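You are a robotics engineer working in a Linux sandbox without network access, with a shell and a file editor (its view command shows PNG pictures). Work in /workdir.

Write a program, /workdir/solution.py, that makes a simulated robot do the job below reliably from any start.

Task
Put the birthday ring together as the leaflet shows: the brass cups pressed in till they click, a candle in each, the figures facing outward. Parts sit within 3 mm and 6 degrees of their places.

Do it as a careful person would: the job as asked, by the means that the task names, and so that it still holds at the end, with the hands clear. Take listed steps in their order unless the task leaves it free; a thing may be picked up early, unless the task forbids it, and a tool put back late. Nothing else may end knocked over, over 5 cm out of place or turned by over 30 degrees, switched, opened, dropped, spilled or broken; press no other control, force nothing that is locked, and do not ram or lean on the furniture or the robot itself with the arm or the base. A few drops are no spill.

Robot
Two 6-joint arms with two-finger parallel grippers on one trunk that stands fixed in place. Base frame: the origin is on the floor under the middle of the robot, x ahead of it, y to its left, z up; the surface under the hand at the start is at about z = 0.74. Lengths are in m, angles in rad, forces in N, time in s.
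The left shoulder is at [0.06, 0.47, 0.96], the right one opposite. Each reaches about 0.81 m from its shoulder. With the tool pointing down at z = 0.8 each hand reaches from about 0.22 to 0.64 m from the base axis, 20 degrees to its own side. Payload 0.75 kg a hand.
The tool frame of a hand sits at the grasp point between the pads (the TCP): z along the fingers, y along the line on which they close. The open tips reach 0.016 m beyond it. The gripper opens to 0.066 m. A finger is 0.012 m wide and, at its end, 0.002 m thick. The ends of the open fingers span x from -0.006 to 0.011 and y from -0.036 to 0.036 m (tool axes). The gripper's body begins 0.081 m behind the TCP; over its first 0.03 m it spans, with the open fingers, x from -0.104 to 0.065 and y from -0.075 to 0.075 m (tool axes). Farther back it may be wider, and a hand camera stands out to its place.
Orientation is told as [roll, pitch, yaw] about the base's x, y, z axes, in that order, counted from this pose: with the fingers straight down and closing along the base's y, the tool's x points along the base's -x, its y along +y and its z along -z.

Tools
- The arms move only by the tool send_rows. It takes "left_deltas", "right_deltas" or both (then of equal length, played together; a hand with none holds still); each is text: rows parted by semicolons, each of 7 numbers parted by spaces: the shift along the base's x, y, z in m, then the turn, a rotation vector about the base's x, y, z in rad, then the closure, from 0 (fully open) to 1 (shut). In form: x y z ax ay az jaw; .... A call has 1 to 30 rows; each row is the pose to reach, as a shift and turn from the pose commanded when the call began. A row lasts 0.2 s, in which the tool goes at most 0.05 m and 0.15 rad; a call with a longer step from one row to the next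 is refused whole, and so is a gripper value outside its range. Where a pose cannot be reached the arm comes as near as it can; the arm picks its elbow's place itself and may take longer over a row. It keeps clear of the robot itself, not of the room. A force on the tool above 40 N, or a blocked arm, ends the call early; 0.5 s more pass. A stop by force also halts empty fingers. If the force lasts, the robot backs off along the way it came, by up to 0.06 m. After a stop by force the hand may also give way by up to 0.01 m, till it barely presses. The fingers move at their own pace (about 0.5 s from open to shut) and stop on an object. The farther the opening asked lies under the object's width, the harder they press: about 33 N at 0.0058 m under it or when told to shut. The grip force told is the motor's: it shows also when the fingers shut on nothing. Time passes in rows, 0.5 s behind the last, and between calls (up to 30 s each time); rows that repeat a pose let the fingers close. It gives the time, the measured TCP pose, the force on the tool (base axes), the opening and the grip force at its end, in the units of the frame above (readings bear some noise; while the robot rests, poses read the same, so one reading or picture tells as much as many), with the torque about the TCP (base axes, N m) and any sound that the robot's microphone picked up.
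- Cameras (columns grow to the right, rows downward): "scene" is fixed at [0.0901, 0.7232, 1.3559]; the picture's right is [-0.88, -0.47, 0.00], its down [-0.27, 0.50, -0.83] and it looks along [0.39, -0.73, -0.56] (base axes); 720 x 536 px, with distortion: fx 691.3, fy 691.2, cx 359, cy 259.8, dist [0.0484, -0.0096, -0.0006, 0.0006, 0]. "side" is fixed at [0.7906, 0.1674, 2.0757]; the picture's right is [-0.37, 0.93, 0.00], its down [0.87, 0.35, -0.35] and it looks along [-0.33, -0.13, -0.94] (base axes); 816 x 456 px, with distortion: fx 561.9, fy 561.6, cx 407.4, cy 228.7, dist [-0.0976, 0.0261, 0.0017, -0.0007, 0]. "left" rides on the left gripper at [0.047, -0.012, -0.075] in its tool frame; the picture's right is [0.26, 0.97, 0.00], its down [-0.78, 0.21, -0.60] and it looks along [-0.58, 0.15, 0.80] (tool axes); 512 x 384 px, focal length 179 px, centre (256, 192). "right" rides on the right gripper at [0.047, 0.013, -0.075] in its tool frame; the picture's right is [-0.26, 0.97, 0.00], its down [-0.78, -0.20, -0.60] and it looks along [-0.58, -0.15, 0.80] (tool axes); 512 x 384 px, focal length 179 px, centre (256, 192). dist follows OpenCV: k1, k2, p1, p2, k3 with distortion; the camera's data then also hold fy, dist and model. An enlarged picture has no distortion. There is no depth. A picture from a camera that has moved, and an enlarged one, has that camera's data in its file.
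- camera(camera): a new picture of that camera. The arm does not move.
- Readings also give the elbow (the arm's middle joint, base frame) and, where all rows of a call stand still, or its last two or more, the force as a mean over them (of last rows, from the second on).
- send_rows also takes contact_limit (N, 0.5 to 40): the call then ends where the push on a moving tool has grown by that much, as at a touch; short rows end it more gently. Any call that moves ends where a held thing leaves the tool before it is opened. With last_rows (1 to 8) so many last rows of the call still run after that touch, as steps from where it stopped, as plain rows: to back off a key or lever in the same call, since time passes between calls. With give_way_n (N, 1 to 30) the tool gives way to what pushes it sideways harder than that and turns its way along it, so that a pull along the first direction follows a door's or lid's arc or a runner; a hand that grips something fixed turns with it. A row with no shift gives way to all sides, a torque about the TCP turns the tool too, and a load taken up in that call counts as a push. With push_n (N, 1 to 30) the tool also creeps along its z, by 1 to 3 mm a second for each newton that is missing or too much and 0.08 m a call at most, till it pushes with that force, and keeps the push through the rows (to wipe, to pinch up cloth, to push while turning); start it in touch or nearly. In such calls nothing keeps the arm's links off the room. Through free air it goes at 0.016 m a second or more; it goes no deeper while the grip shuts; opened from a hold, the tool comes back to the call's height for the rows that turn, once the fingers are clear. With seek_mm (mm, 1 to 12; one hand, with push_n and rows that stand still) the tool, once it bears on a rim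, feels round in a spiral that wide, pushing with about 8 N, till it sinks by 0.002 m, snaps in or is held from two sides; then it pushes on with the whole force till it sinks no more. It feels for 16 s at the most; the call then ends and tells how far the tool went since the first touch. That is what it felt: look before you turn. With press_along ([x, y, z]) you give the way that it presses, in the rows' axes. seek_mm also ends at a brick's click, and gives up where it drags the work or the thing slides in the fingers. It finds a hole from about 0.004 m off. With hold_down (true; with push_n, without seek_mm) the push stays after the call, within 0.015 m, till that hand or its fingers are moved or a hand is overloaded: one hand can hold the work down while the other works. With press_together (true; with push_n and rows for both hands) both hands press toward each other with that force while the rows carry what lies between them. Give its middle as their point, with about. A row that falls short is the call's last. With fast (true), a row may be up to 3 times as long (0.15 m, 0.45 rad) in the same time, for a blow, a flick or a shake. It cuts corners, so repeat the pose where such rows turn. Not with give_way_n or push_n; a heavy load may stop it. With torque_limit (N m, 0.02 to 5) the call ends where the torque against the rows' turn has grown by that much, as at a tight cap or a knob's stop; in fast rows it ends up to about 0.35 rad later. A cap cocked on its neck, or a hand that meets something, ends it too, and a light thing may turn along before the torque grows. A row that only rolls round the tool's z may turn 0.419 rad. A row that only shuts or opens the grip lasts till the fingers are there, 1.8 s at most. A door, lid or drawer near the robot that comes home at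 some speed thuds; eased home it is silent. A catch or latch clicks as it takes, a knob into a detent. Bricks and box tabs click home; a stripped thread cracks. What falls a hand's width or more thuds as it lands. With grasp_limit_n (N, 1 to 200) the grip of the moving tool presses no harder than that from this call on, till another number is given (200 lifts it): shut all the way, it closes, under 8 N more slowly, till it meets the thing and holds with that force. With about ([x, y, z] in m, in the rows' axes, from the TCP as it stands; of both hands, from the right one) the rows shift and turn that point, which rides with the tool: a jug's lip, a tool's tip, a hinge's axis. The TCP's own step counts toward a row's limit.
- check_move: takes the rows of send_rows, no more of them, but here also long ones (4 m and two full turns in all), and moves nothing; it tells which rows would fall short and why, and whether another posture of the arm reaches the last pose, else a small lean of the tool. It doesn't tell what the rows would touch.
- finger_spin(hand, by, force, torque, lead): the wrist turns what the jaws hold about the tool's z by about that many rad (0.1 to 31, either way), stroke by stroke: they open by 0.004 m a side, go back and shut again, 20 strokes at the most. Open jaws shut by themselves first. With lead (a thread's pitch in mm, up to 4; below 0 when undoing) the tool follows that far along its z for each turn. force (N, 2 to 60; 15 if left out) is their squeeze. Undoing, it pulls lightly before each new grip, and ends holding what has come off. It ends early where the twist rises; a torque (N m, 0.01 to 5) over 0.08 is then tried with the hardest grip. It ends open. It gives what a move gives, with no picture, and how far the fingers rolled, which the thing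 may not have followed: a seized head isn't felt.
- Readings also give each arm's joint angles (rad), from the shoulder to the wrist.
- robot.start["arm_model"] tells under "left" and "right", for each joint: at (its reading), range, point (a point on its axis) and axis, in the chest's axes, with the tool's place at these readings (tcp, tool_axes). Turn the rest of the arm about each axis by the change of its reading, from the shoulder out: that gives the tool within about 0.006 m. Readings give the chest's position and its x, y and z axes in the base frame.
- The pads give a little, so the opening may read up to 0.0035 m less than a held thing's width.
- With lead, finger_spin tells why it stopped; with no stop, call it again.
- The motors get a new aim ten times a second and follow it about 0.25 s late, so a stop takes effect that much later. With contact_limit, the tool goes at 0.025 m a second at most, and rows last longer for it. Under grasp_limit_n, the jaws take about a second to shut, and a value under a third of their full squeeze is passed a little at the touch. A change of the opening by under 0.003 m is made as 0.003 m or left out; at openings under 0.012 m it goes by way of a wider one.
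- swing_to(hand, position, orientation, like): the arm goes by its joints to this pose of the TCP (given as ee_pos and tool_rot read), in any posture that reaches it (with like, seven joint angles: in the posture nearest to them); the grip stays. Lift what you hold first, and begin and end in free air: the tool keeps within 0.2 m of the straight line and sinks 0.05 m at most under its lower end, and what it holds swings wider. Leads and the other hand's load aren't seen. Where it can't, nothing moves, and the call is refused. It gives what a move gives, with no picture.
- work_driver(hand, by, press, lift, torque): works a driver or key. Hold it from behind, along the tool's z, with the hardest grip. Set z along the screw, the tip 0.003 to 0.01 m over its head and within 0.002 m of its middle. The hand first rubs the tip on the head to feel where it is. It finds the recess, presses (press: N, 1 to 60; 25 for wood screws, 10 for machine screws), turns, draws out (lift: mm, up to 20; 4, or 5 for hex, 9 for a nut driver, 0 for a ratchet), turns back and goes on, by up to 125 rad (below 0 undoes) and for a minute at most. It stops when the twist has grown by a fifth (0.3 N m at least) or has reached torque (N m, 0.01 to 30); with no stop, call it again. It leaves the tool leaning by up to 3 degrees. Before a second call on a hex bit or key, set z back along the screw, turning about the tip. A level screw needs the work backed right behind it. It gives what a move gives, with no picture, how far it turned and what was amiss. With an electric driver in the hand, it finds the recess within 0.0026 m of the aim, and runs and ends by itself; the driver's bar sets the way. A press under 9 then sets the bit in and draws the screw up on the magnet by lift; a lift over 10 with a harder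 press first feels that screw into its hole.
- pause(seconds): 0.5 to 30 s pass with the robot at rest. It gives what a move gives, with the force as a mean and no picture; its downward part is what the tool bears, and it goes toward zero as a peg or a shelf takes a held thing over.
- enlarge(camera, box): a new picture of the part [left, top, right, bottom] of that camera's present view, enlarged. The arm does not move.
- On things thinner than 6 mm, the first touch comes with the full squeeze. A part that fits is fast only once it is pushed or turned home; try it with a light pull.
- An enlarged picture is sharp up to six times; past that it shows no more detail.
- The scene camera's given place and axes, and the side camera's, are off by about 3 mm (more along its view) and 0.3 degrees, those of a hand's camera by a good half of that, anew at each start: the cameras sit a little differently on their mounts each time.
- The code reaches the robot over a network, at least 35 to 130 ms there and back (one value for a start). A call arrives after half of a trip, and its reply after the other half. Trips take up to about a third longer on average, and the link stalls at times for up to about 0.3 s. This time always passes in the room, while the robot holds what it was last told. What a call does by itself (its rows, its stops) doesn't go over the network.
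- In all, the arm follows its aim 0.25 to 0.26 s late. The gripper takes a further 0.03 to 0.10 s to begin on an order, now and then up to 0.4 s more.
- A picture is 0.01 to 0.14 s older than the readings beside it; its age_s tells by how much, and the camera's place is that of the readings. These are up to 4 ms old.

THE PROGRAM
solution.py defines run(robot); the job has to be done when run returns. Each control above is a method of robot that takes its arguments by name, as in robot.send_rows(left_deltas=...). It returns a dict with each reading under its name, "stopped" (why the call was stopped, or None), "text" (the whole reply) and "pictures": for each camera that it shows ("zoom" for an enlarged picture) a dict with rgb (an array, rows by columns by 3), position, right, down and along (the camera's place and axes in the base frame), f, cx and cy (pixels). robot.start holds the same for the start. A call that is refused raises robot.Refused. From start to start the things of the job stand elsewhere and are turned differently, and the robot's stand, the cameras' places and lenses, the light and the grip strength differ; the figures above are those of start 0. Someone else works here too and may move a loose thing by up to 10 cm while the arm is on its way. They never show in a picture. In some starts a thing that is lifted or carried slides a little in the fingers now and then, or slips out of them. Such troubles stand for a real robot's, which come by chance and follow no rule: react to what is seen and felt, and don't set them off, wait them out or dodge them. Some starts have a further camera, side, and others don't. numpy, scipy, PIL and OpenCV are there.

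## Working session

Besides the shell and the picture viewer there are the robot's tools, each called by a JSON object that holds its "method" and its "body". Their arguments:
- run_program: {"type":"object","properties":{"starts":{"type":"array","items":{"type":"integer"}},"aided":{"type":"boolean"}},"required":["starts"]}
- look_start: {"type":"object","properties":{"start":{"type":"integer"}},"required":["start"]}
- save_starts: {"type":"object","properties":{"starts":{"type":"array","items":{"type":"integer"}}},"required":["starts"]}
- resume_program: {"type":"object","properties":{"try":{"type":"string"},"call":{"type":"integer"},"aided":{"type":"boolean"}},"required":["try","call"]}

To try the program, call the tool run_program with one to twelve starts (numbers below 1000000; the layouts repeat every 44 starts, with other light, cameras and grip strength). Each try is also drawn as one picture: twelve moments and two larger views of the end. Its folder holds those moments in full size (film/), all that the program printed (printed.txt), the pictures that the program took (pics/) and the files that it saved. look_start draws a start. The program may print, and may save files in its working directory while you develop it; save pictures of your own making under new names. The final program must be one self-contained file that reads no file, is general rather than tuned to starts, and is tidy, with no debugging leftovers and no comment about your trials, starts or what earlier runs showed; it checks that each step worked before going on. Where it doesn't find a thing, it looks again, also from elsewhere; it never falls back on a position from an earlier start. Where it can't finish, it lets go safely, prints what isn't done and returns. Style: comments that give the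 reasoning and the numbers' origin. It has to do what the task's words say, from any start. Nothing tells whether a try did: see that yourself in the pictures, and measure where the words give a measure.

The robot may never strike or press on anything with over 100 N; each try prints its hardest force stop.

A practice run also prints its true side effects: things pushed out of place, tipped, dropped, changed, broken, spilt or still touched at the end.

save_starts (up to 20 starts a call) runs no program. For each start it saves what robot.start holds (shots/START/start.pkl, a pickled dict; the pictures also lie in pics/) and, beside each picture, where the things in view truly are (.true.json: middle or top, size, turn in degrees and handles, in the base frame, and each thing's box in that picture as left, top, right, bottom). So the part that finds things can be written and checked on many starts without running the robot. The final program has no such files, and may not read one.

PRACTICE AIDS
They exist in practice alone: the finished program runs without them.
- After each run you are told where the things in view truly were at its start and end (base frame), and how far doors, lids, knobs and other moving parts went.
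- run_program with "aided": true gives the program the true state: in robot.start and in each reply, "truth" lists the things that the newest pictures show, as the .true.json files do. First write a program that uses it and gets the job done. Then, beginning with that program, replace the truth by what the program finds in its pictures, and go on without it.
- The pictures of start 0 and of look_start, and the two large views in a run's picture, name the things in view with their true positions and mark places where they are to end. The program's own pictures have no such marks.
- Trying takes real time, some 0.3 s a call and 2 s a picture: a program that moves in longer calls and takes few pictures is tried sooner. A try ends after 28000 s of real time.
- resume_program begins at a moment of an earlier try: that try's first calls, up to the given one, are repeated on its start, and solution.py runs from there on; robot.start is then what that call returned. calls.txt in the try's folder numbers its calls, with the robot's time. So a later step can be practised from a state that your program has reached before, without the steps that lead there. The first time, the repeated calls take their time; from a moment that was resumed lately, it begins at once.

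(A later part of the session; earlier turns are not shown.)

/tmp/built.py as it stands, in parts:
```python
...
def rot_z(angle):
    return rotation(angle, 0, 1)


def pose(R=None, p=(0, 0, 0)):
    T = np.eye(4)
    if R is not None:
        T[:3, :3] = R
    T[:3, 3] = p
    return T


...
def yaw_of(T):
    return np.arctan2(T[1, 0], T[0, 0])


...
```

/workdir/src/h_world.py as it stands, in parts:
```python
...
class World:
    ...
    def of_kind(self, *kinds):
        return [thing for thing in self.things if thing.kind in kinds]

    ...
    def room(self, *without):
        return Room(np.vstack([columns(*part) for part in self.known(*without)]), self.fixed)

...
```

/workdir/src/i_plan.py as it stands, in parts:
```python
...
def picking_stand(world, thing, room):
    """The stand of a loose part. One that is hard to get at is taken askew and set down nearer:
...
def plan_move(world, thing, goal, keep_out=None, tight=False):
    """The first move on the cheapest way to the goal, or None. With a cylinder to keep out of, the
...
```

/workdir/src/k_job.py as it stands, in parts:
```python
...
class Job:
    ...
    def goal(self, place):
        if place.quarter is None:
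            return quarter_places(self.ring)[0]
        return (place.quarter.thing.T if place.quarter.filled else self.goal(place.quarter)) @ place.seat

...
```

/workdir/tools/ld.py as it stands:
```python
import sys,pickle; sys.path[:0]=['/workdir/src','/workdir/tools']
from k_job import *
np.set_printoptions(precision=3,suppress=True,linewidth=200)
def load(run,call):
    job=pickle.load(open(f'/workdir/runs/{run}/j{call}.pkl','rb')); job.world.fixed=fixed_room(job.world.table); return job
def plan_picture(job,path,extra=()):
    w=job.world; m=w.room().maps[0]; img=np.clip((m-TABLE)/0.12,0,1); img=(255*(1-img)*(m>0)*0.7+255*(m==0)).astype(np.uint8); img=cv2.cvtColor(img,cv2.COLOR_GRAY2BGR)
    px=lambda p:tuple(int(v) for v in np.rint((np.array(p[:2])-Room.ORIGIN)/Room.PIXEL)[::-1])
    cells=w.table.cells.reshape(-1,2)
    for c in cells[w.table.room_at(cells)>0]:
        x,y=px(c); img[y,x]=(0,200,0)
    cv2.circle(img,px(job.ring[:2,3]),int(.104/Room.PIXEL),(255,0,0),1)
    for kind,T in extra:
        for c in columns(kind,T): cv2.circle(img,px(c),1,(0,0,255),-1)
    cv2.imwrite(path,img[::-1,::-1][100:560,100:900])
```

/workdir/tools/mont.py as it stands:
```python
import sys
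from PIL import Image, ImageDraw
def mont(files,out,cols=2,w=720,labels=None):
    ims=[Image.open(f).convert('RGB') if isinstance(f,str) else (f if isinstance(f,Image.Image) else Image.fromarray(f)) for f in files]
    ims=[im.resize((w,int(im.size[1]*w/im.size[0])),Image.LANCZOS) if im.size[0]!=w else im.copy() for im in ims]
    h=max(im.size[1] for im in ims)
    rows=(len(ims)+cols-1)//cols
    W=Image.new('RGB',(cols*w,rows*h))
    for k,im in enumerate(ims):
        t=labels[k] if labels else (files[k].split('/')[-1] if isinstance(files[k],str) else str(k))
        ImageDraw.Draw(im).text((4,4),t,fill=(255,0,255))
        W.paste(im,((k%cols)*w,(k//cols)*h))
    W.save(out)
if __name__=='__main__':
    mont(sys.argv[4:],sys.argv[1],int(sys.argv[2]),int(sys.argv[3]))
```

{"method": "resume_program", "body": {"try": "044_start42", "call": 218, "aided": true}}

```text
start 42: the program ran to its end; ended at 382 s after 29 calls; force stops 0; side effects: none; picture: runs/047_start42/film.png
truly, at the start (base frame, m): ring quarter middle [0.527, 0.035, 0.749], turned -37.0 degrees; ring quarter middle [0.529, 0.208, 0.749], turned -78.0 degrees; ring quarter middle [0.334, 0.227, 0.749], turned -85.0 degrees; ring quarter middle [0.428, 0.209, 0.749], turned -86.0 degrees; birthday candle middle [0.534, -0.174, 0.785], turned -171.0 degrees; birthday candle middle [0.541, -0.212, 0.785], turned -171.0 degrees; birthday candle middle [0.547, -0.251, 0.785], turned -171.0 degrees; birthday candle middle [0.553, -0.289, 0.785], turned -171.0 degrees; birthday candle middle [0.559, -0.328, 0.785], turned -171.0 degrees; heart figure middle [0.324, -0.182, 0.764], turned 106.0 degrees; flower figure middle [0.58, -0.08, 0.768], turned -163.0 degrees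; five figure middle [0.691, -0.258, 0.771], turned 165.0 degrees; brass candle cup middle [0.351, 0.108, 0.752], turned 111.0 degrees; brass candle cup middle [0.298, 0.039, 0.752], turned 103.0 degrees; brass candle cup middle [0.396, -0.122, 0.752], turned -131.0 degrees; brass candle cup middle [0.364, -0.032, 0.752], turned -117.0 degrees
truly, at the end (base frame, m): ring quarter middle [0.427, -0.041, 0.749], turned -90.0 degrees; ring quarter middle [0.353, 0.032, 0.749], turned 1.0 degrees; ring quarter middle [0.279, -0.042, 0.749], turned 90.0 degrees; ring quarter middle [0.353, -0.116, 0.749], turned -180.0 degrees; birthday candle middle [0.534, -0.174, 0.785], turned -171.0 degrees; birthday candle middle [0.541, -0.212, 0.785], turned -171.0 degrees; birthday candle middle [0.547, -0.251, 0.785], turned -171.0 degrees; birthday candle middle [0.553, -0.289, 0.785], turned -171.0 degrees; birthday candle middle [0.559, -0.328, 0.785], turned -171.0 degrees; heart figure middle [0.324, -0.182, 0.764], turned 106.0 degrees; flower figure middle [0.58, -0.08, 0.768], turned -163.0 degrees; five figure middle [0.691, -0.258, 0.771], turned 165.0 degrees; brass candle cup middle [0.351, 0.108, 0.752], turned 111.0 degrees; brass candle cup middle [0.271, -0.175, 0.752], turned 69.0 degrees; brass candle cup middle [0.362, -0.265, 0.752], turned -141.0 degrees; brass candle cup middle [0.391, -0.326, 0.752], turned -148.0 degrees
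```

{"method": "resume_program", "body": {"try": "042_start18", "call": 208, "aided": true}}

```text
start 18: the program ran to its end; ended at 384 s after 25 calls; force stops 0; side effects: none; picture: runs/048_start18/film.png
truly, at the start (base frame, m): ring quarter middle [0.513, 0.106, 0.749], turned 61.0 degrees; ring quarter middle [0.594, 0.302, 0.749], turned -113.0 degrees; ring quarter middle [0.338, 0.322, 0.749], turned 52.0 degrees; ring quarter middle [0.472, 0.351, 0.749], turned -79.0 degrees; birthday candle middle [0.61, -0.07, 0.785], turned 174.0 degrees; birthday candle middle [0.606, -0.108, 0.785], turned 174.0 degrees; birthday candle middle [0.602, -0.147, 0.785], turned 174.0 degrees; birthday candle middle [0.598, -0.186, 0.785], turned 174.0 degrees; birthday candle middle [0.594, -0.225, 0.785], turned 174.0 degrees; heart figure middle [0.351, -0.135, 0.764], turned 25.0 degrees; flower figure middle [0.398, -0.199, 0.768], turned -110.0 degrees; five figure middle [0.69, -0.186, 0.771], turned -177.0 degrees; brass candle cup middle [0.347, 0.127, 0.752], turned 90.0 degrees; brass candle cup middle [0.406, 0.06, 0.752], turned 162.0 degrees; brass candle cup middle [0.465, 0.238, 0.752], turned 53.0 degrees; brass candle cup middle [0.444, -0.119, 0.752], turned 95.0 degrees
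truly, at the end (base frame, m): ring quarter middle [0.33, 0.039, 0.749], turned 89.0 degrees; ring quarter middle [0.403, -0.036, 0.749], turned 179.0 degrees; ring quarter middle [0.478, 0.037, 0.749], turned -91.0 degrees; ring quarter middle [0.405, 0.111, 0.749], turned -1.0 degrees; birthday candle middle [0.61, -0.07, 0.785], turned 174.0 degrees; birthday candle middle [0.606, -0.108, 0.785], turned 174.0 degrees; birthday candle middle [0.602, -0.147, 0.785], turned 174.0 degrees; birthday candle middle [0.598, -0.186, 0.785], turned 174.0 degrees; birthday candle middle [0.594, -0.225, 0.785], turned 174.0 degrees; heart figure middle [0.351, -0.135, 0.764], turned 25.0 degrees; flower figure middle [0.398, -0.199, 0.768], turned -110.0 degrees; five figure middle [0.69, -0.186, 0.771], turned -177.0 degrees; brass candle cup middle [0.398, 0.208, 0.752], turned 107.0 degrees; brass candle cup middle [0.337, 0.196, 0.752], turned 157.0 degrees; brass candle cup middle [0.465, 0.238, 0.752], turned 53.0 degrees; brass candle cup middle [0.444, -0.119, 0.752], turned 95.0 degrees
```

```bash
cd /workdir; for d in runs/04[5-8]_start*; do grep -E "RESUME|pick red|dip|sink|misfit|PRINT|Error" $d/log.txt | cut -c1-110; done
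```

```text
RESUME 044_start35 178
  pick red right lean -8 w 44.0 final True  [410.2 -41.2] -> [423.  -46.6] elbow 1.12 1.32 
   dip 2 calls [-1.2 -0.1 -2.8 -0.6  2.1  5.2] F [-7.2, -7.7, 5.8]
   dip 4 calls [ 0.2  0.2  0.2  3.  -1.3 -1.8] F [-3.1, -4.4, 6.8]
   sink 3 calls, to seat 8.6 went [ 1.2  1.2 -9.8  2.3 -4.9 -2.2] F [-11.2, -12.8, 13.7]
  misfit the red quarter 1.1 mm 0.8 deg
RESUME 044_start36 174
  pick red left lean 0 w 44.0 final True  [383.7 224.7] -> [353.4  84.2] elbow 1.86 1.48 
   dip 3 calls [ 0.2 -0.6 -0.7 -4.4 -0.9  3.7] F [-1.1, 2.4, 6.5]
   dip 2 calls [ 0.1  0.4 -2.2  1.8 -0.6 -0.1] F [-4.7, 5.4, 3.0]
   sink 2 calls, to seat 8.8 went [-0.3 -0.1 -8.7 -1.7 -0.3 -0.4] F [-5.2, 6.0, 14.0]
  misfit the red quarter 0.8 mm 1.6 deg
RESUME 044_start42 218
  pick red right lean 24 w 44.0 final True  [304.8 155.2] -> [ 356.9 -122.2] elbow 0.90 1.07 
   dip 2 calls [-0.8 -1.  -2.2 -5.2  5.4 -2.4] F [-8.2, -7.2, 5.2]
   dip 2 calls [ 1.   0.1 -1.1  1.7 -2.9  1.5] F [-1.1, -1.2, 5.3]
   sink 2 calls, to seat 8.4 went [-0.1 -0.1 -7.9  1.4  0.1 -3.5] F [-3.6, -3.3, 15.7]
  misfit the red quarter 0.6 mm 1.1 deg
RESUME 042_start18 208
  pick red left lean 0 w 44.0 final True  [473.8 361.8] -> [403.2 127.6] elbow 1.76 1.46 
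   dip 2 calls [-0.8  0.5 -3.3 -1.2  3.8  0. ] F [-6.3, 6.6, 3.2]
   dip 2 calls [ 0.4 -0.2  0.3 -5.  -1.3 -0.5] F [0.0, -0.2, 6.9]
   sink 2 calls, to seat 8.2 went [-0.3 -0.5 -8.3 -2.7 -2.2  0.3] F [-4.3, 3.4, 15.3]
  misfit the red quarter 0.7 mm 0.9 deg
```

```bash
cd /workdir; cd tools; cat > /tmp/t3.py <<'E'
import sys,time; sys.path[:0]=['/workdir/tools']
from ld import *
for call in (616,689,759):
    job=load('044_start42',call); w=job.world; th=w.of_kind('five')[0]; room=w.room(th)
    print(call,th.T[:2,3],round(yaw_of(th.T)/DEG),'leaflet',w.table.leaflet[:2,3])
    for flip in (0,np.pi):
        th.T=th.T@pose(rot_z(flip)); s=picking_stand(w,th,room); i,j=np.unravel_index(s.costs.argmin(),s.costs.shape)
        m=plan_move(w,th,job.goal(job.places[-3]))
        print('  ',s.skew/DEG,s.costs.min(),GRIPS['five'][j].lean,GRIPS['five'][j].width,m and m.end[:2,3])
    plan_picture(job,f'/tmp/p{call}.png',[('five',th.T)])
    im=cv2.imread(f'/tmp/p{call}.png'); cv2.imwrite(f'/tmp/p{call}.png',cv2.resize(im[0:220,440:700],None,fx=2,fy=2,interpolation=0))
E
rm -f /tmp/p616.png /tmp/p689.png /tmp/p759.png /tmp/m.png; python3 /tmp/t3.py; python3 mont.py /tmp/m.png 4 350 /tmp/p616.png /tmp/p689.png /tmp/p759.png ../runs/044_start42/o112five.jpg
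```

```text
616 [ 0.695 -0.255] 166 leaflet [ 0.639 -0.003]
   -14.0 14.310885883494514 -54 0.025 None
   -14.0 14.310885883494514 -54 0.025 None
689 [ 0.695 -0.255] 159 leaflet [ 0.639 -0.003]
   -7.0 11.90749345886825 54 0.025 None
   -7.0 11.907493458868249 54 0.025 None
759 [ 0.695 -0.255] 169 leaflet [ 0.638 -0.003]
   -14.0 14.935376756761208 54 0.025 None
   -14.0 14.935376756761169 54 0.025 None
```

View /tmp/m.png

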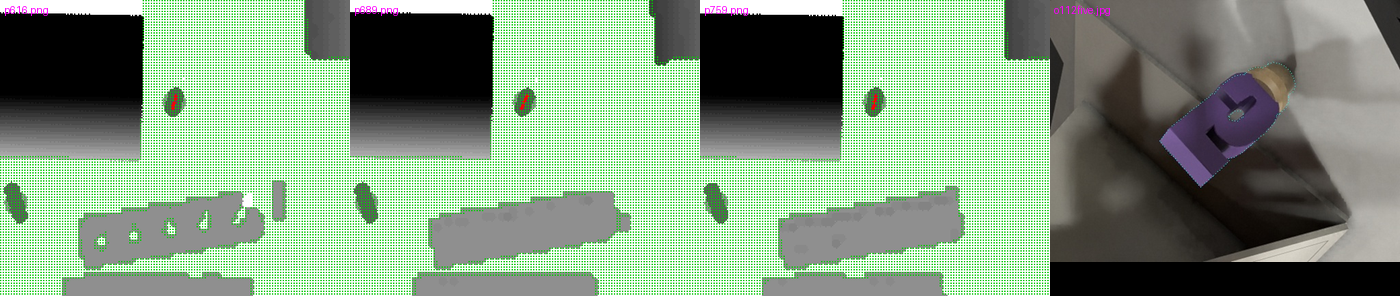

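```bash
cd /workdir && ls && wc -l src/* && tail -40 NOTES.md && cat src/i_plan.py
```

```text
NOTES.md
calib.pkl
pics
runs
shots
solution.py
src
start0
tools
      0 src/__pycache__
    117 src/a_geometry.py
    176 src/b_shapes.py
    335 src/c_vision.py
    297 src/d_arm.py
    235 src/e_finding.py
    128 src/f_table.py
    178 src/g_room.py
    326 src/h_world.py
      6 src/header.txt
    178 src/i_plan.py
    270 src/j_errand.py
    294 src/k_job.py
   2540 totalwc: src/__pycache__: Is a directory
```

```bash
cd /workdir && cat src/g_room.py && cat tools/ld.py && cat /tmp/t3.py
```

```text
from f_table import *


# ---------------------------------------------------------------- room for the hands

MARGINS = np.array([1.5, 3, 5, 8, 12, 18]) * MM
# Front edge and top of the slab on which the arms stand. The top is taken 10 mm too high, since
# a sinking hand aims that far under itself and the robot will not aim into its own body.
DECK = (0.177, 0.843)
# The gripper's body as boxes in the right tool's frame (mm), measured in pictures of it: the
# fingers' rail, the camera, the second camera's case and the wrist.
BODY = [((-28, 28), (-75, 75), (-106, -81)), ((20, 65), (2, 24), (-88, -64)),
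        ((-110, -25), (-22, 22), (-142, -95)), ((-30, 30), (-25, 25), (-200, -106))]


def spaced(low, high, step=8.0):
    return np.linspace(low, high, int(np.ceil((high - low) / step)) + 1)


def box_points(*spans):
    """Points on the faces of a box, closer together than a candle is thick."""
    points = np.stack(np.meshgrid(*(spaced(*span) for span in spans)), -1).reshape(-1, 3)
    return points[((points == points.min(0)) | (points == points.max(0))).any(1)]


BODY_POINTS = np.vstack([box_points(*box) for box in BODY]) * MM


def finger_points(width):
    points = []
    for z in spaced(FINGER[0, 0], FINGER[-1, 0], 5.5):
        x0, x1, y0, y1 = (np.interp(z, FINGER[:, 0], column) for column in FINGER.T[1:])
        points.append(box_points((x0, x1), (y0, y1), (z, z)) * MM + [0, width / 2, 0])
    return np.vstack(points + [p * [1, -1, 1] for p in points])


def hand_points(arm, width):
    return np.vstack([finger_points(width), BODY_POINTS * [1, arm.side, 1]])


def part_points(kind):
    return np.vstack([corners(kind)[::2], CORES[kind]])


class Room:
    """Heights of all that stands on the table, one map for each margin by which it is grown.

    Everything counts as solid down to the table, so a pose that is clear can be reached from above.
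    """

    ORIGIN, SHAPE, PIXEL = np.array([0.0, -0.75]), (640, 1000), 1.5 * MM

    def __init__(self, cylinders=np.zeros((0, 4)), base=None, deck=DECK[1]):
        self.maps = np.zeros((len(MARGINS), *self.SHAPE), np.float32)
        cylinders = cylinders[np.argsort(cylinders[:, 3])]
        centres = np.rint((cylinders[:, :2] - self.ORIGIN) / self.PIXEL * 8).astype(int).tolist()
        for heights, margin in zip(self.maps, MARGINS):
            for (row, column), (_, _, radius, top) in zip(centres, cylinders):
                cv2.circle(heights, (column, row), int((radius + margin) / self.PIXEL * 8),
                           top + margin, -1, shift=3)
            rows = int((DECK[0] + margin) / self.PIXEL) + 1
            heights[:rows] = np.maximum(heights[:rows], deck + margin)
        if base is not None:
            np.maximum(self.maps, base.maps, out=self.maps)

    def tightened(self):
        """The room with 3 mm off every side of every thing, which is about what the maps overstate."""
        room = Room()
        room.maps = ndimage.grey_erosion(self.maps, (1, 5, 5))
        return room

    def clearance(self, points):
        """The widest margin that a set of points keeps, for each of several sets; 0 if none."""
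        cells = np.rint((points[..., :2] - self.ORIGIN) / self.PIXEL).astype(int)
        rows, cols = np.moveaxis(np.clip(cells, 0, np.array(self.SHAPE) - 1), -1, 0)
        clear = [(points[..., 2] > heights[rows, cols]).all(-1) for heights in self.maps]
        return np.r_[0, MARGINS][np.sum(clear, 0)]


def fixed_room(table):
    """The room that the racks, other people's things, the leaflet and the robot's deck leave."""
    cylinders = [table.columns]
    if table.leaflet is not None:
        u, v = np.meshgrid(spaced(-LEAFLET_SIZE[0] / 2, LEAFLET_SIZE[0] / 2, 4 * MM),
                           spaced(0, LEAFLET_SIZE[1], 8 * MM))
        face = apply(table.leaflet, np.c_[u.ravel(), v.ravel(), np.zeros(u.size)])
        cylinders.append(np.insert(face, 2, 3 * MM, axis=1))
    return Room(np.vstack(cylinders))


# ---------------------------------------------------------------- grips

PINCH = np.array([2.5, 0.0, 8.0]) * MM     # where the pads press, in the tool frame


class Grip:
    """A way to hold a part: the tool's pose in the part's frame, with the width that it pinches."""

    def __init__(self, point, yaw, lean, width, cost=0.0, back=0.0):
        R = rot_z(yaw) @ rot_y(lean * DEG) @ DOWN
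        self.T = pose(R, np.asarray(point) * MM - R @ PINCH - R[:, 2] * back * MM)
        self.width, self.lean = width * MM, lean
        # A leaning hand hides more of the work, and its errors grow.
        self.cost = cost + (min(abs(lean), 70) / 20) ** 2

    def opening(self, skew=0.0):
        """7 mm to spare on each side, and more for the ends of a part that stands askew."""
        return min(self.width + (14 + 42 * abs(np.sin(skew))) * MM, OPEN)

    def tool(self, T, skew=0.0):
        """The tool's poses for a part at the poses T, turned by skew about the upright through the pinch."""
        tools = T @ self.T
        turned = pose(rot_z(skew)) @ tools
        turned[..., :3, 3] += ((tools - turned) @ np.r_[PINCH, 1])[..., :3]
        return turned


def grips_of(kind):
    """Grips lean only about the line on which the fingers close, so the pads stay flat on the part."""
    leans = (0, 8, -8, 16, -16, 24, -24, 32, -32, 40, -40)
    if kind in QUARTERS:
        return [Grip((82 * np.sin(at * DEG), 82 * np.cos(at * DEG) - 82, 11.5), yaw - at * DEG, lean, 44,
                     (at / 25) ** 2)
                for at in (0, 14, -14, 28, -28) for yaw in (0, np.pi) for lean in leans + (48, -48)]
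    # The steep grips take a part that lies on its side. Up to 54 degrees they can also set it on
    # its foot; the others only move it to where those reach it.
    steep = tuple(side * lean for lean in (45, 54, 72, 90, 108, 126) for side in (1, -1))
    if kind == "cup":
        return ([Grip((0, 0, 24), 0, lean, 25) for lean in leans]
                + [Grip((0, 0, 23), 0, lean, 25) for lean in steep + (135, -135)])
    if kind == "candle":
        return ([Grip((0, 0, 55), 0, lean, 12) for lean in leans]
                + [Grip((0, 0, 50), 0, lean, 12, back=6) for lean in steep])
    yaws = (0, np.pi) if kind == "five" else (0,)
    height, widest, across = {"five": (48, 36, 25), "flower": (42, 35.6, 39), "heart": (36, 37.5, 42)}[kind]
    return ([Grip((0, 0, height), yaw, lean, 12) for yaw in yaws for lean in leans + (48, -48)]
            + [Grip((0, 0, widest), yaw + np.pi / 2, lean, across, 3, back=5)
               for yaw in yaws for lean in steep + (0, 20, -20, 35, -35)])


GRIPS = {kind: grips_of(kind) for kind in COUNTS}


def twins(kind, T):
    """The poses in which a part looks as it does at T."""
    if kind in QUARTERS or kind == "five":
        return T[None]
    # Round parts are counted from a level y axis, along which fingers can close on a lying one.
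    first = np.arctan2(-T[2, 1], -T[2, 0]) if kind not in FIGURES and abs(T[2, 2]) < 0.9 else 0.0
    angles = first + np.arange(0, 360, 180 if kind in FIGURES else 15) * DEG
    return np.array([T @ pose(rot_z(angle)) for angle in angles])


def grip_costs(arm, kind, T, room, skew=0.0):
    """For each grip of a part at T, what it costs this arm (inf: impossible) and the part's pose."""
    poses = twins(kind, T)
    costs, chosen = np.full(len(GRIPS[kind]), np.inf), [T] * len(GRIPS[kind])
    shapes = {}
    for i, grip in enumerate(GRIPS[kind]):
        tools, opening = grip.tool(poses, skew), grip.opening(skew)
        raised = tools + pose(None, UP * 0.05) - np.eye(4)
        index = np.flatnonzero((np.abs(tools[:, 2, 1]) < 0.1) & (tools[:, 2, 2] < -np.cos(56 * DEG)))
        index = index[arm.reaches(tools[index], 0.03) & arm.reaches(raised[index], -0.06)]
        # The pads are 12 mm wide, so the wider the part, the less askew they can take it.
        if len(index) == 0 or abs(skew) > np.arctan(12 * MM / grip.width):
            continue
        if opening not in shapes:
            shapes[opening] = hand_points(arm, opening)
        points = apply(tools[index], shapes[opening])
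        clearance = room.clearance(points) * (points[:, -len(BODY_POINTS):, 2].min(1) > TABLE + 6 * MM)
        q = arm.joints(tools[index])
        # Clearance counts most; then an elbow neither stretched nor folded, and a straight wrist.
        cost = ((9 * MM / np.maximum(clearance, 1e-6)) ** 2 + (np.maximum(1.15 - q[:, 2], 0) / 0.2) ** 2
                + (np.maximum(EASY_ELBOW - q[:, 2], 0) / 0.05) ** 2 + (np.maximum(q[:, 2] - 2.1, 0) / 0.3) ** 2
                + 0.5 * q[:, 3] ** 2 + 0.3 * (q[:, 5] / 2) ** 2)
        if clearance.max() > 0:
            costs[i], chosen[i] = cost.min(), poses[index[cost.argmin()]]
    return costs, chosen
import sys,pickle; sys.path[:0]=['/workdir/src','/workdir/tools']
from k_job import *
np.set_printoptions(precision=3,suppress=True,linewidth=200)
def load(run,call):
    job=pickle.load(open(f'/workdir/runs/{run}/j{call}.pkl','rb')); job.world.fixed=fixed_room(job.world.table); return job
def plan_picture(job,path,extra=()):
    w=job.world; m=w.room().maps[0]; img=np.clip((m-TABLE)/0.12,0,1); img=(255*(1-img)*(m>0)*0.7+255*(m==0)).astype(np.uint8); img=cv2.cvtColor(img,cv2.COLOR_GRAY2BGR)
    px=lambda p:tuple(int(v) for v in np.rint((np.array(p[:2])-Room.ORIGIN)/Room.PIXEL)[::-1])
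    cells=w.table.cells.reshape(-1,2)
    for c in cells[w.table.room_at(cells)>0]:
        x,y=px(c); img[y,x]=(0,200,0)
    cv2.circle(img,px(job.ring[:2,3]),int(.104/Room.PIXEL),(255,0,0),1)
    for kind,T in extra:
        for c in columns(kind,T): cv2.circle(img,px(c),1,(0,0,255),-1)
    cv2.imwrite(path,img[::-1,::-1][100:560,100:900])
import sys,time; sys.path[:0]=['/workdir/tools']
from ld import *
for call in (616,689,759):
    job=load('044_start42',call); w=job.world; th=w.of_kind('five')[0]; room=w.room(th)
    print(call,th.T[:2,3],round(yaw_of(th.T)/DEG),'leaflet',w.table.leaflet[:2,3])
    for flip in (0,np.pi):
        th.T=th.T@pose(rot_z(flip)); s=picking_stand(w,th,room); i,j=np.unravel_index(s.costs.argmin(),s.costs.shape)
        m=plan_move(w,th,job.goal(job.places[-3]))
        print('  ',s.skew/DEG,s.costs.min(),GRIPS['five'][j].lean,GRIPS['five'][j].width,m and m.end[:2,3])
    plan_picture(job,f'/tmp/p{call}.png',[('five',th.T)])
    im=cv2.imread(f'/tmp/p{call}.png'); cv2.imwrite(f'/tmp/p{call}.png',cv2.resize(im[0:220,440:700],None,fx=2,fy=2,interpolation=0))
```

```bash
cd /workdir; cat src/i_plan.py
```

```text
from h_world import *


# ---------------------------------------------------------------- planning

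# What the leaflet shows in each quarter's two holes: first the one near its knob.
LEAFLET = {"blue": ("cup", "flower"), "green": ("cup", "cup"), "yellow": ("five", "cup"),
           "red": ("cup", "heart")}
MOVE_COST = 6.0                    # of one more pick and place, on the scale of the grips' costs


def quarter_places(ring):
    return [ring @ pose(rot_z(i * np.pi / 2)) @ pose(None, (0, RING_RADIUS, 0)) for i in range(4)]


def seat_in(hole, kind):
    """The pose of a cup or figure in a quarter's hole; a figure's front faces outward."""
    return pose(rot_z(np.pi + (22.5 if hole else -22.5) * DEG), HOLES[hole] - UP * DEPTH[kind])


def gap_between(a, b):
    """The least distance between two sets of upright cylinders, or between each of several a and b."""
    gaps = norm(a[..., :, None, :2] - b[:, :2]) - a[..., :, None, 2] - b[:, 2]
    return gaps.min((-1, -2), initial=1.0)


class Stand:
    """A pose at which a part rests, with what each grip costs each arm there."""

    def __init__(self, world, kind, T, room, extra=0.0, skew=0.0):
        self.kind, self.T, self.skew = kind, T, skew
        costs, self.poses = zip(*(grip_costs(arm, kind, T, room, skew) for arm in world.arms))
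        self.costs = np.array(costs) + np.array([grip.cost for grip in GRIPS[kind]]) / 2 + extra

    def to(self, other):
        return (self.costs + other.costs).min()


def picking_stand(world, thing, room):
    """The stand of a loose part. One that is hard to get at is taken askew and set down nearer:
    each degree of skew brings a leaning hand's wrist up to 3 mm closer to its shoulder."""
    best = Stand(world, thing.kind, thing.T, room)
    for skew in (7, -7, 14, -14, 25, -25):
        extra = MOVE_COST * (0.7 + (skew / 20) ** 2)
        if best.costs.min() > extra + 2:
            stand = Stand(world, thing.kind, thing.T, room, extra, skew * DEG)
            best = min(best, stand, key=lambda stand: stand.costs.min())
    return best


def pressing_room(room):
    """To press, the soft arm aims up to 5 cm lower still, and that too has to clear the deck."""
    return Room(base=room, deck=DECK[1] + 0.05)


def pressing_stand(world, T, room):
    """What it costs to press on a cup in each of its grips' poses; a leaning wrist gives way."""
    return Stand(world, "cup", T, room, np.array([(grip.lean / 8) ** 2 for grip in GRIPS["cup"]]))


class Move:
    """The best single pick and place between two stands."""

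    def __init__(self, world, start, end, final):
        i, j = np.unravel_index((start.costs + end.costs).argmin(), start.costs.shape)
        self.arm, self.grip, self.final = world.arms[i], GRIPS[start.kind][j], final
        self.start, self.end, self.skew = start.poses[i][j], end.poses[i][j], start.skew


def spare_places(world, thing, keep_out):
    """Poses on bare table, well apart from all else, at which a part can be put down for a while."""
    kind = thing.kind
    rests = resting_poses(kind)
    rests = rests[:1] if thing.T[2, 2] > 0.9 else [T for T in rests if T[2, 2] > -0.9]
    others = np.vstack([columns(*part) for part in world.known(thing)] + [keep_out] * (keep_out is not None))
    cells = world.table.cells[::5, ::5].reshape(-1, 2)
    reach = np.array([norm(cells - arm.shoulder[:2]) for arm in world.arms])
    keep = (reach.min(0) < 0.6) & (world.table.room_at(cells) > 25 * MM) & (cells[:, 0] > DECK[0] + 0.05)
    cells, reach = cells[keep], reach[:, keep]
    places = []
    for rest in rests:
        is_round = kind in ("cup", "candle") and rest[2, 2] > 0.9
        if kind == "candle" and is_round:
            continue               # a candle is too slender to be left standing on the table
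        for yaw in [0] if is_round else np.arange(0, 360, 45) * DEG:
            T = pose(rot_z(yaw)) @ rest
            shape = columns(kind, T)[::3 if kind in QUARTERS or T[2, 2] < 0.9 else 1]
            shapes = shape + np.pad(cells, ((0, 0), (0, 2)))[:, None]
            gap = np.minimum(gap_between(shapes, others),
                             (world.table.room_at(shapes[..., :2]) - shape[:, 2]).min(1))
            # Room to work in counts most, then being near the part and in reach of both arms.
            cost = ((0.025 / np.maximum(gap, 1e-6)) ** 2 + 2 * norm(cells - thing.T[:2, 3])
                    + 10 * np.maximum(reach - 0.54, 0).sum(0))
            cost[gap < 12 * MM] = np.inf
            for _ in range(10 if is_round else 3):
                if np.isfinite(cost.min(initial=np.inf)):
                    best = cells[cost.argmin()]
                    places.append(shifted(T, np.r_[best, 0]))
                    cost[norm(cells - best) < 0.07] = np.inf
    return places


def plan_move(world, thing, goal, keep_out=None, tight=False):
    """The first move on the cheapest way to the goal, or None. With a cylinder to keep out of, the
    move is to a spare place outside it. In a tight pick the fingers may brush the part's neighbours."""
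    aside = keep_out is not None
    room = world.room(thing)
    start = picking_stand(world, thing, room.tightened() if tight else room)
    end = Stand(world, thing.kind, goal, room)
    direct = np.inf if aside or start.skew else start.to(end)
    if direct < 2 * MOVE_COST:
        return Move(world, start, end, True)
    stands = [Stand(world, thing.kind, T, room) for T in spare_places(world, thing, keep_out)]
    # A part set aside has only to be out of the way, so a goal that is blocked now does not count.
    left = np.array([min(stand.to(end), 50 if aside else np.inf) for stand in stands])
    between = np.array([[a.to(b) for b in stands] for a in stands]) + MOVE_COST
    for _ in range(2 if stands else 0):
        left = np.minimum(left, (between + left).min(1))
    total = np.array([start.to(stand) for stand in stands]) + MOVE_COST + left
    if total.min(initial=np.inf) < direct:
        return Move(world, start, stands[total.argmin()], False)
    return Move(world, start, end, True) if np.isfinite(direct) else None


def in_the_way(world, ring):
    """The loose parts that lie where the ring, or a quarter that comes before them, is to go."""
    places = [columns(kind, T)[::2] for kind, T in zip(QUARTERS, quarter_places(ring))]
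    joined = len(world.ring)
    blocking = []
    for thing in world.things:
        shape = columns(thing.kind, thing.T)
        if thing.kind in QUARTERS:
            gaps = [gap_between(shape[::2], place) for place in places[joined:QUARTERS.index(thing.kind)]]
        else:
            gaps = norm(shape[:, :2] - ring[:2, 3]) - shape[:, 2] - 104 * MM
        if not thing.seated and min(gaps, default=1.0) < 12 * MM:
            blocking.append(thing)
    return blocking


def plan_ring(world):
    """Where to build the ring: on bare table, in easy reach, with few parts to clear away first."""
    cells = world.table.cells[::4, ::4].reshape(-1, 2)
    cells = cells[(world.table.room_at(cells) > 0.118) & (cells[:, 0] > DECK[0] + 0.13)]
    # Cups, candles and figures are set best with the hand upright, which it is to 0.55 m out.
    far = np.array([norm(cells - arm.shoulder[:2]) + RING_RADIUS for arm in world.arms])
    candles = np.mean([thing.T[:3, 3] for thing in world.of_kind("candle")], 0)
    nearer = np.argmin([norm(candles - arm.shoulder) for arm in world.arms])
    effort = (np.maximum(far[nearer] - 0.55, 0) / 0.03) ** 2 + (np.maximum(far[1 - nearer] - 0.62, 0) / 0.04) ** 2
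    rough = []
    for i in np.argsort(effort)[:120]:
        for yaw in np.arange(0, 360, 30) * DEG:
            ring = flat(*cells[i], yaw)
            rough.append((effort[i] + MOVE_COST * len(in_the_way(world, ring)), ring))
    rough.sort(key=lambda item: item[0])
    chosen = []
    for cost, ring in rough:
        if len(chosen) < 24 and all(norm(difference(ring, other) * [30, 30, 0, 0, 0, 2]) > 1 for _, other in chosen):
            chosen.append((cost, ring))
    starts = {thing: Stand(world, thing.kind, thing.T, world.room(thing))
              for thing in world.of_kind(*QUARTERS, *FIGURES)}
    room = pressing_room(world.fixed)

    def exact(cost, ring):
        places = dict(zip(QUARTERS, quarter_places(ring)))
        for kind, held in LEAFLET.items():
            for hole in np.flatnonzero(np.array(held) == "cup"):
                cost += min(pressing_stand(world, places[kind] @ seat_in(hole, "cup"), room).costs.min(), 20)
        for thing, start in starts.items():
            goal = places.get(thing.kind)
            for kind, held in LEAFLET.items():
                if thing.kind in held:
                    goal = places[kind] @ seat_in(held.index(thing.kind), thing.kind)
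            end = Stand(world, thing.kind, goal, world.fixed)
            cost += min(start.to(end), min(start.costs.min(), 20) + end.costs.min() + 1.5 * MOVE_COST)
        return cost

    return min(chosen, key=lambda item: exact(*item))[1] if chosen else None
```

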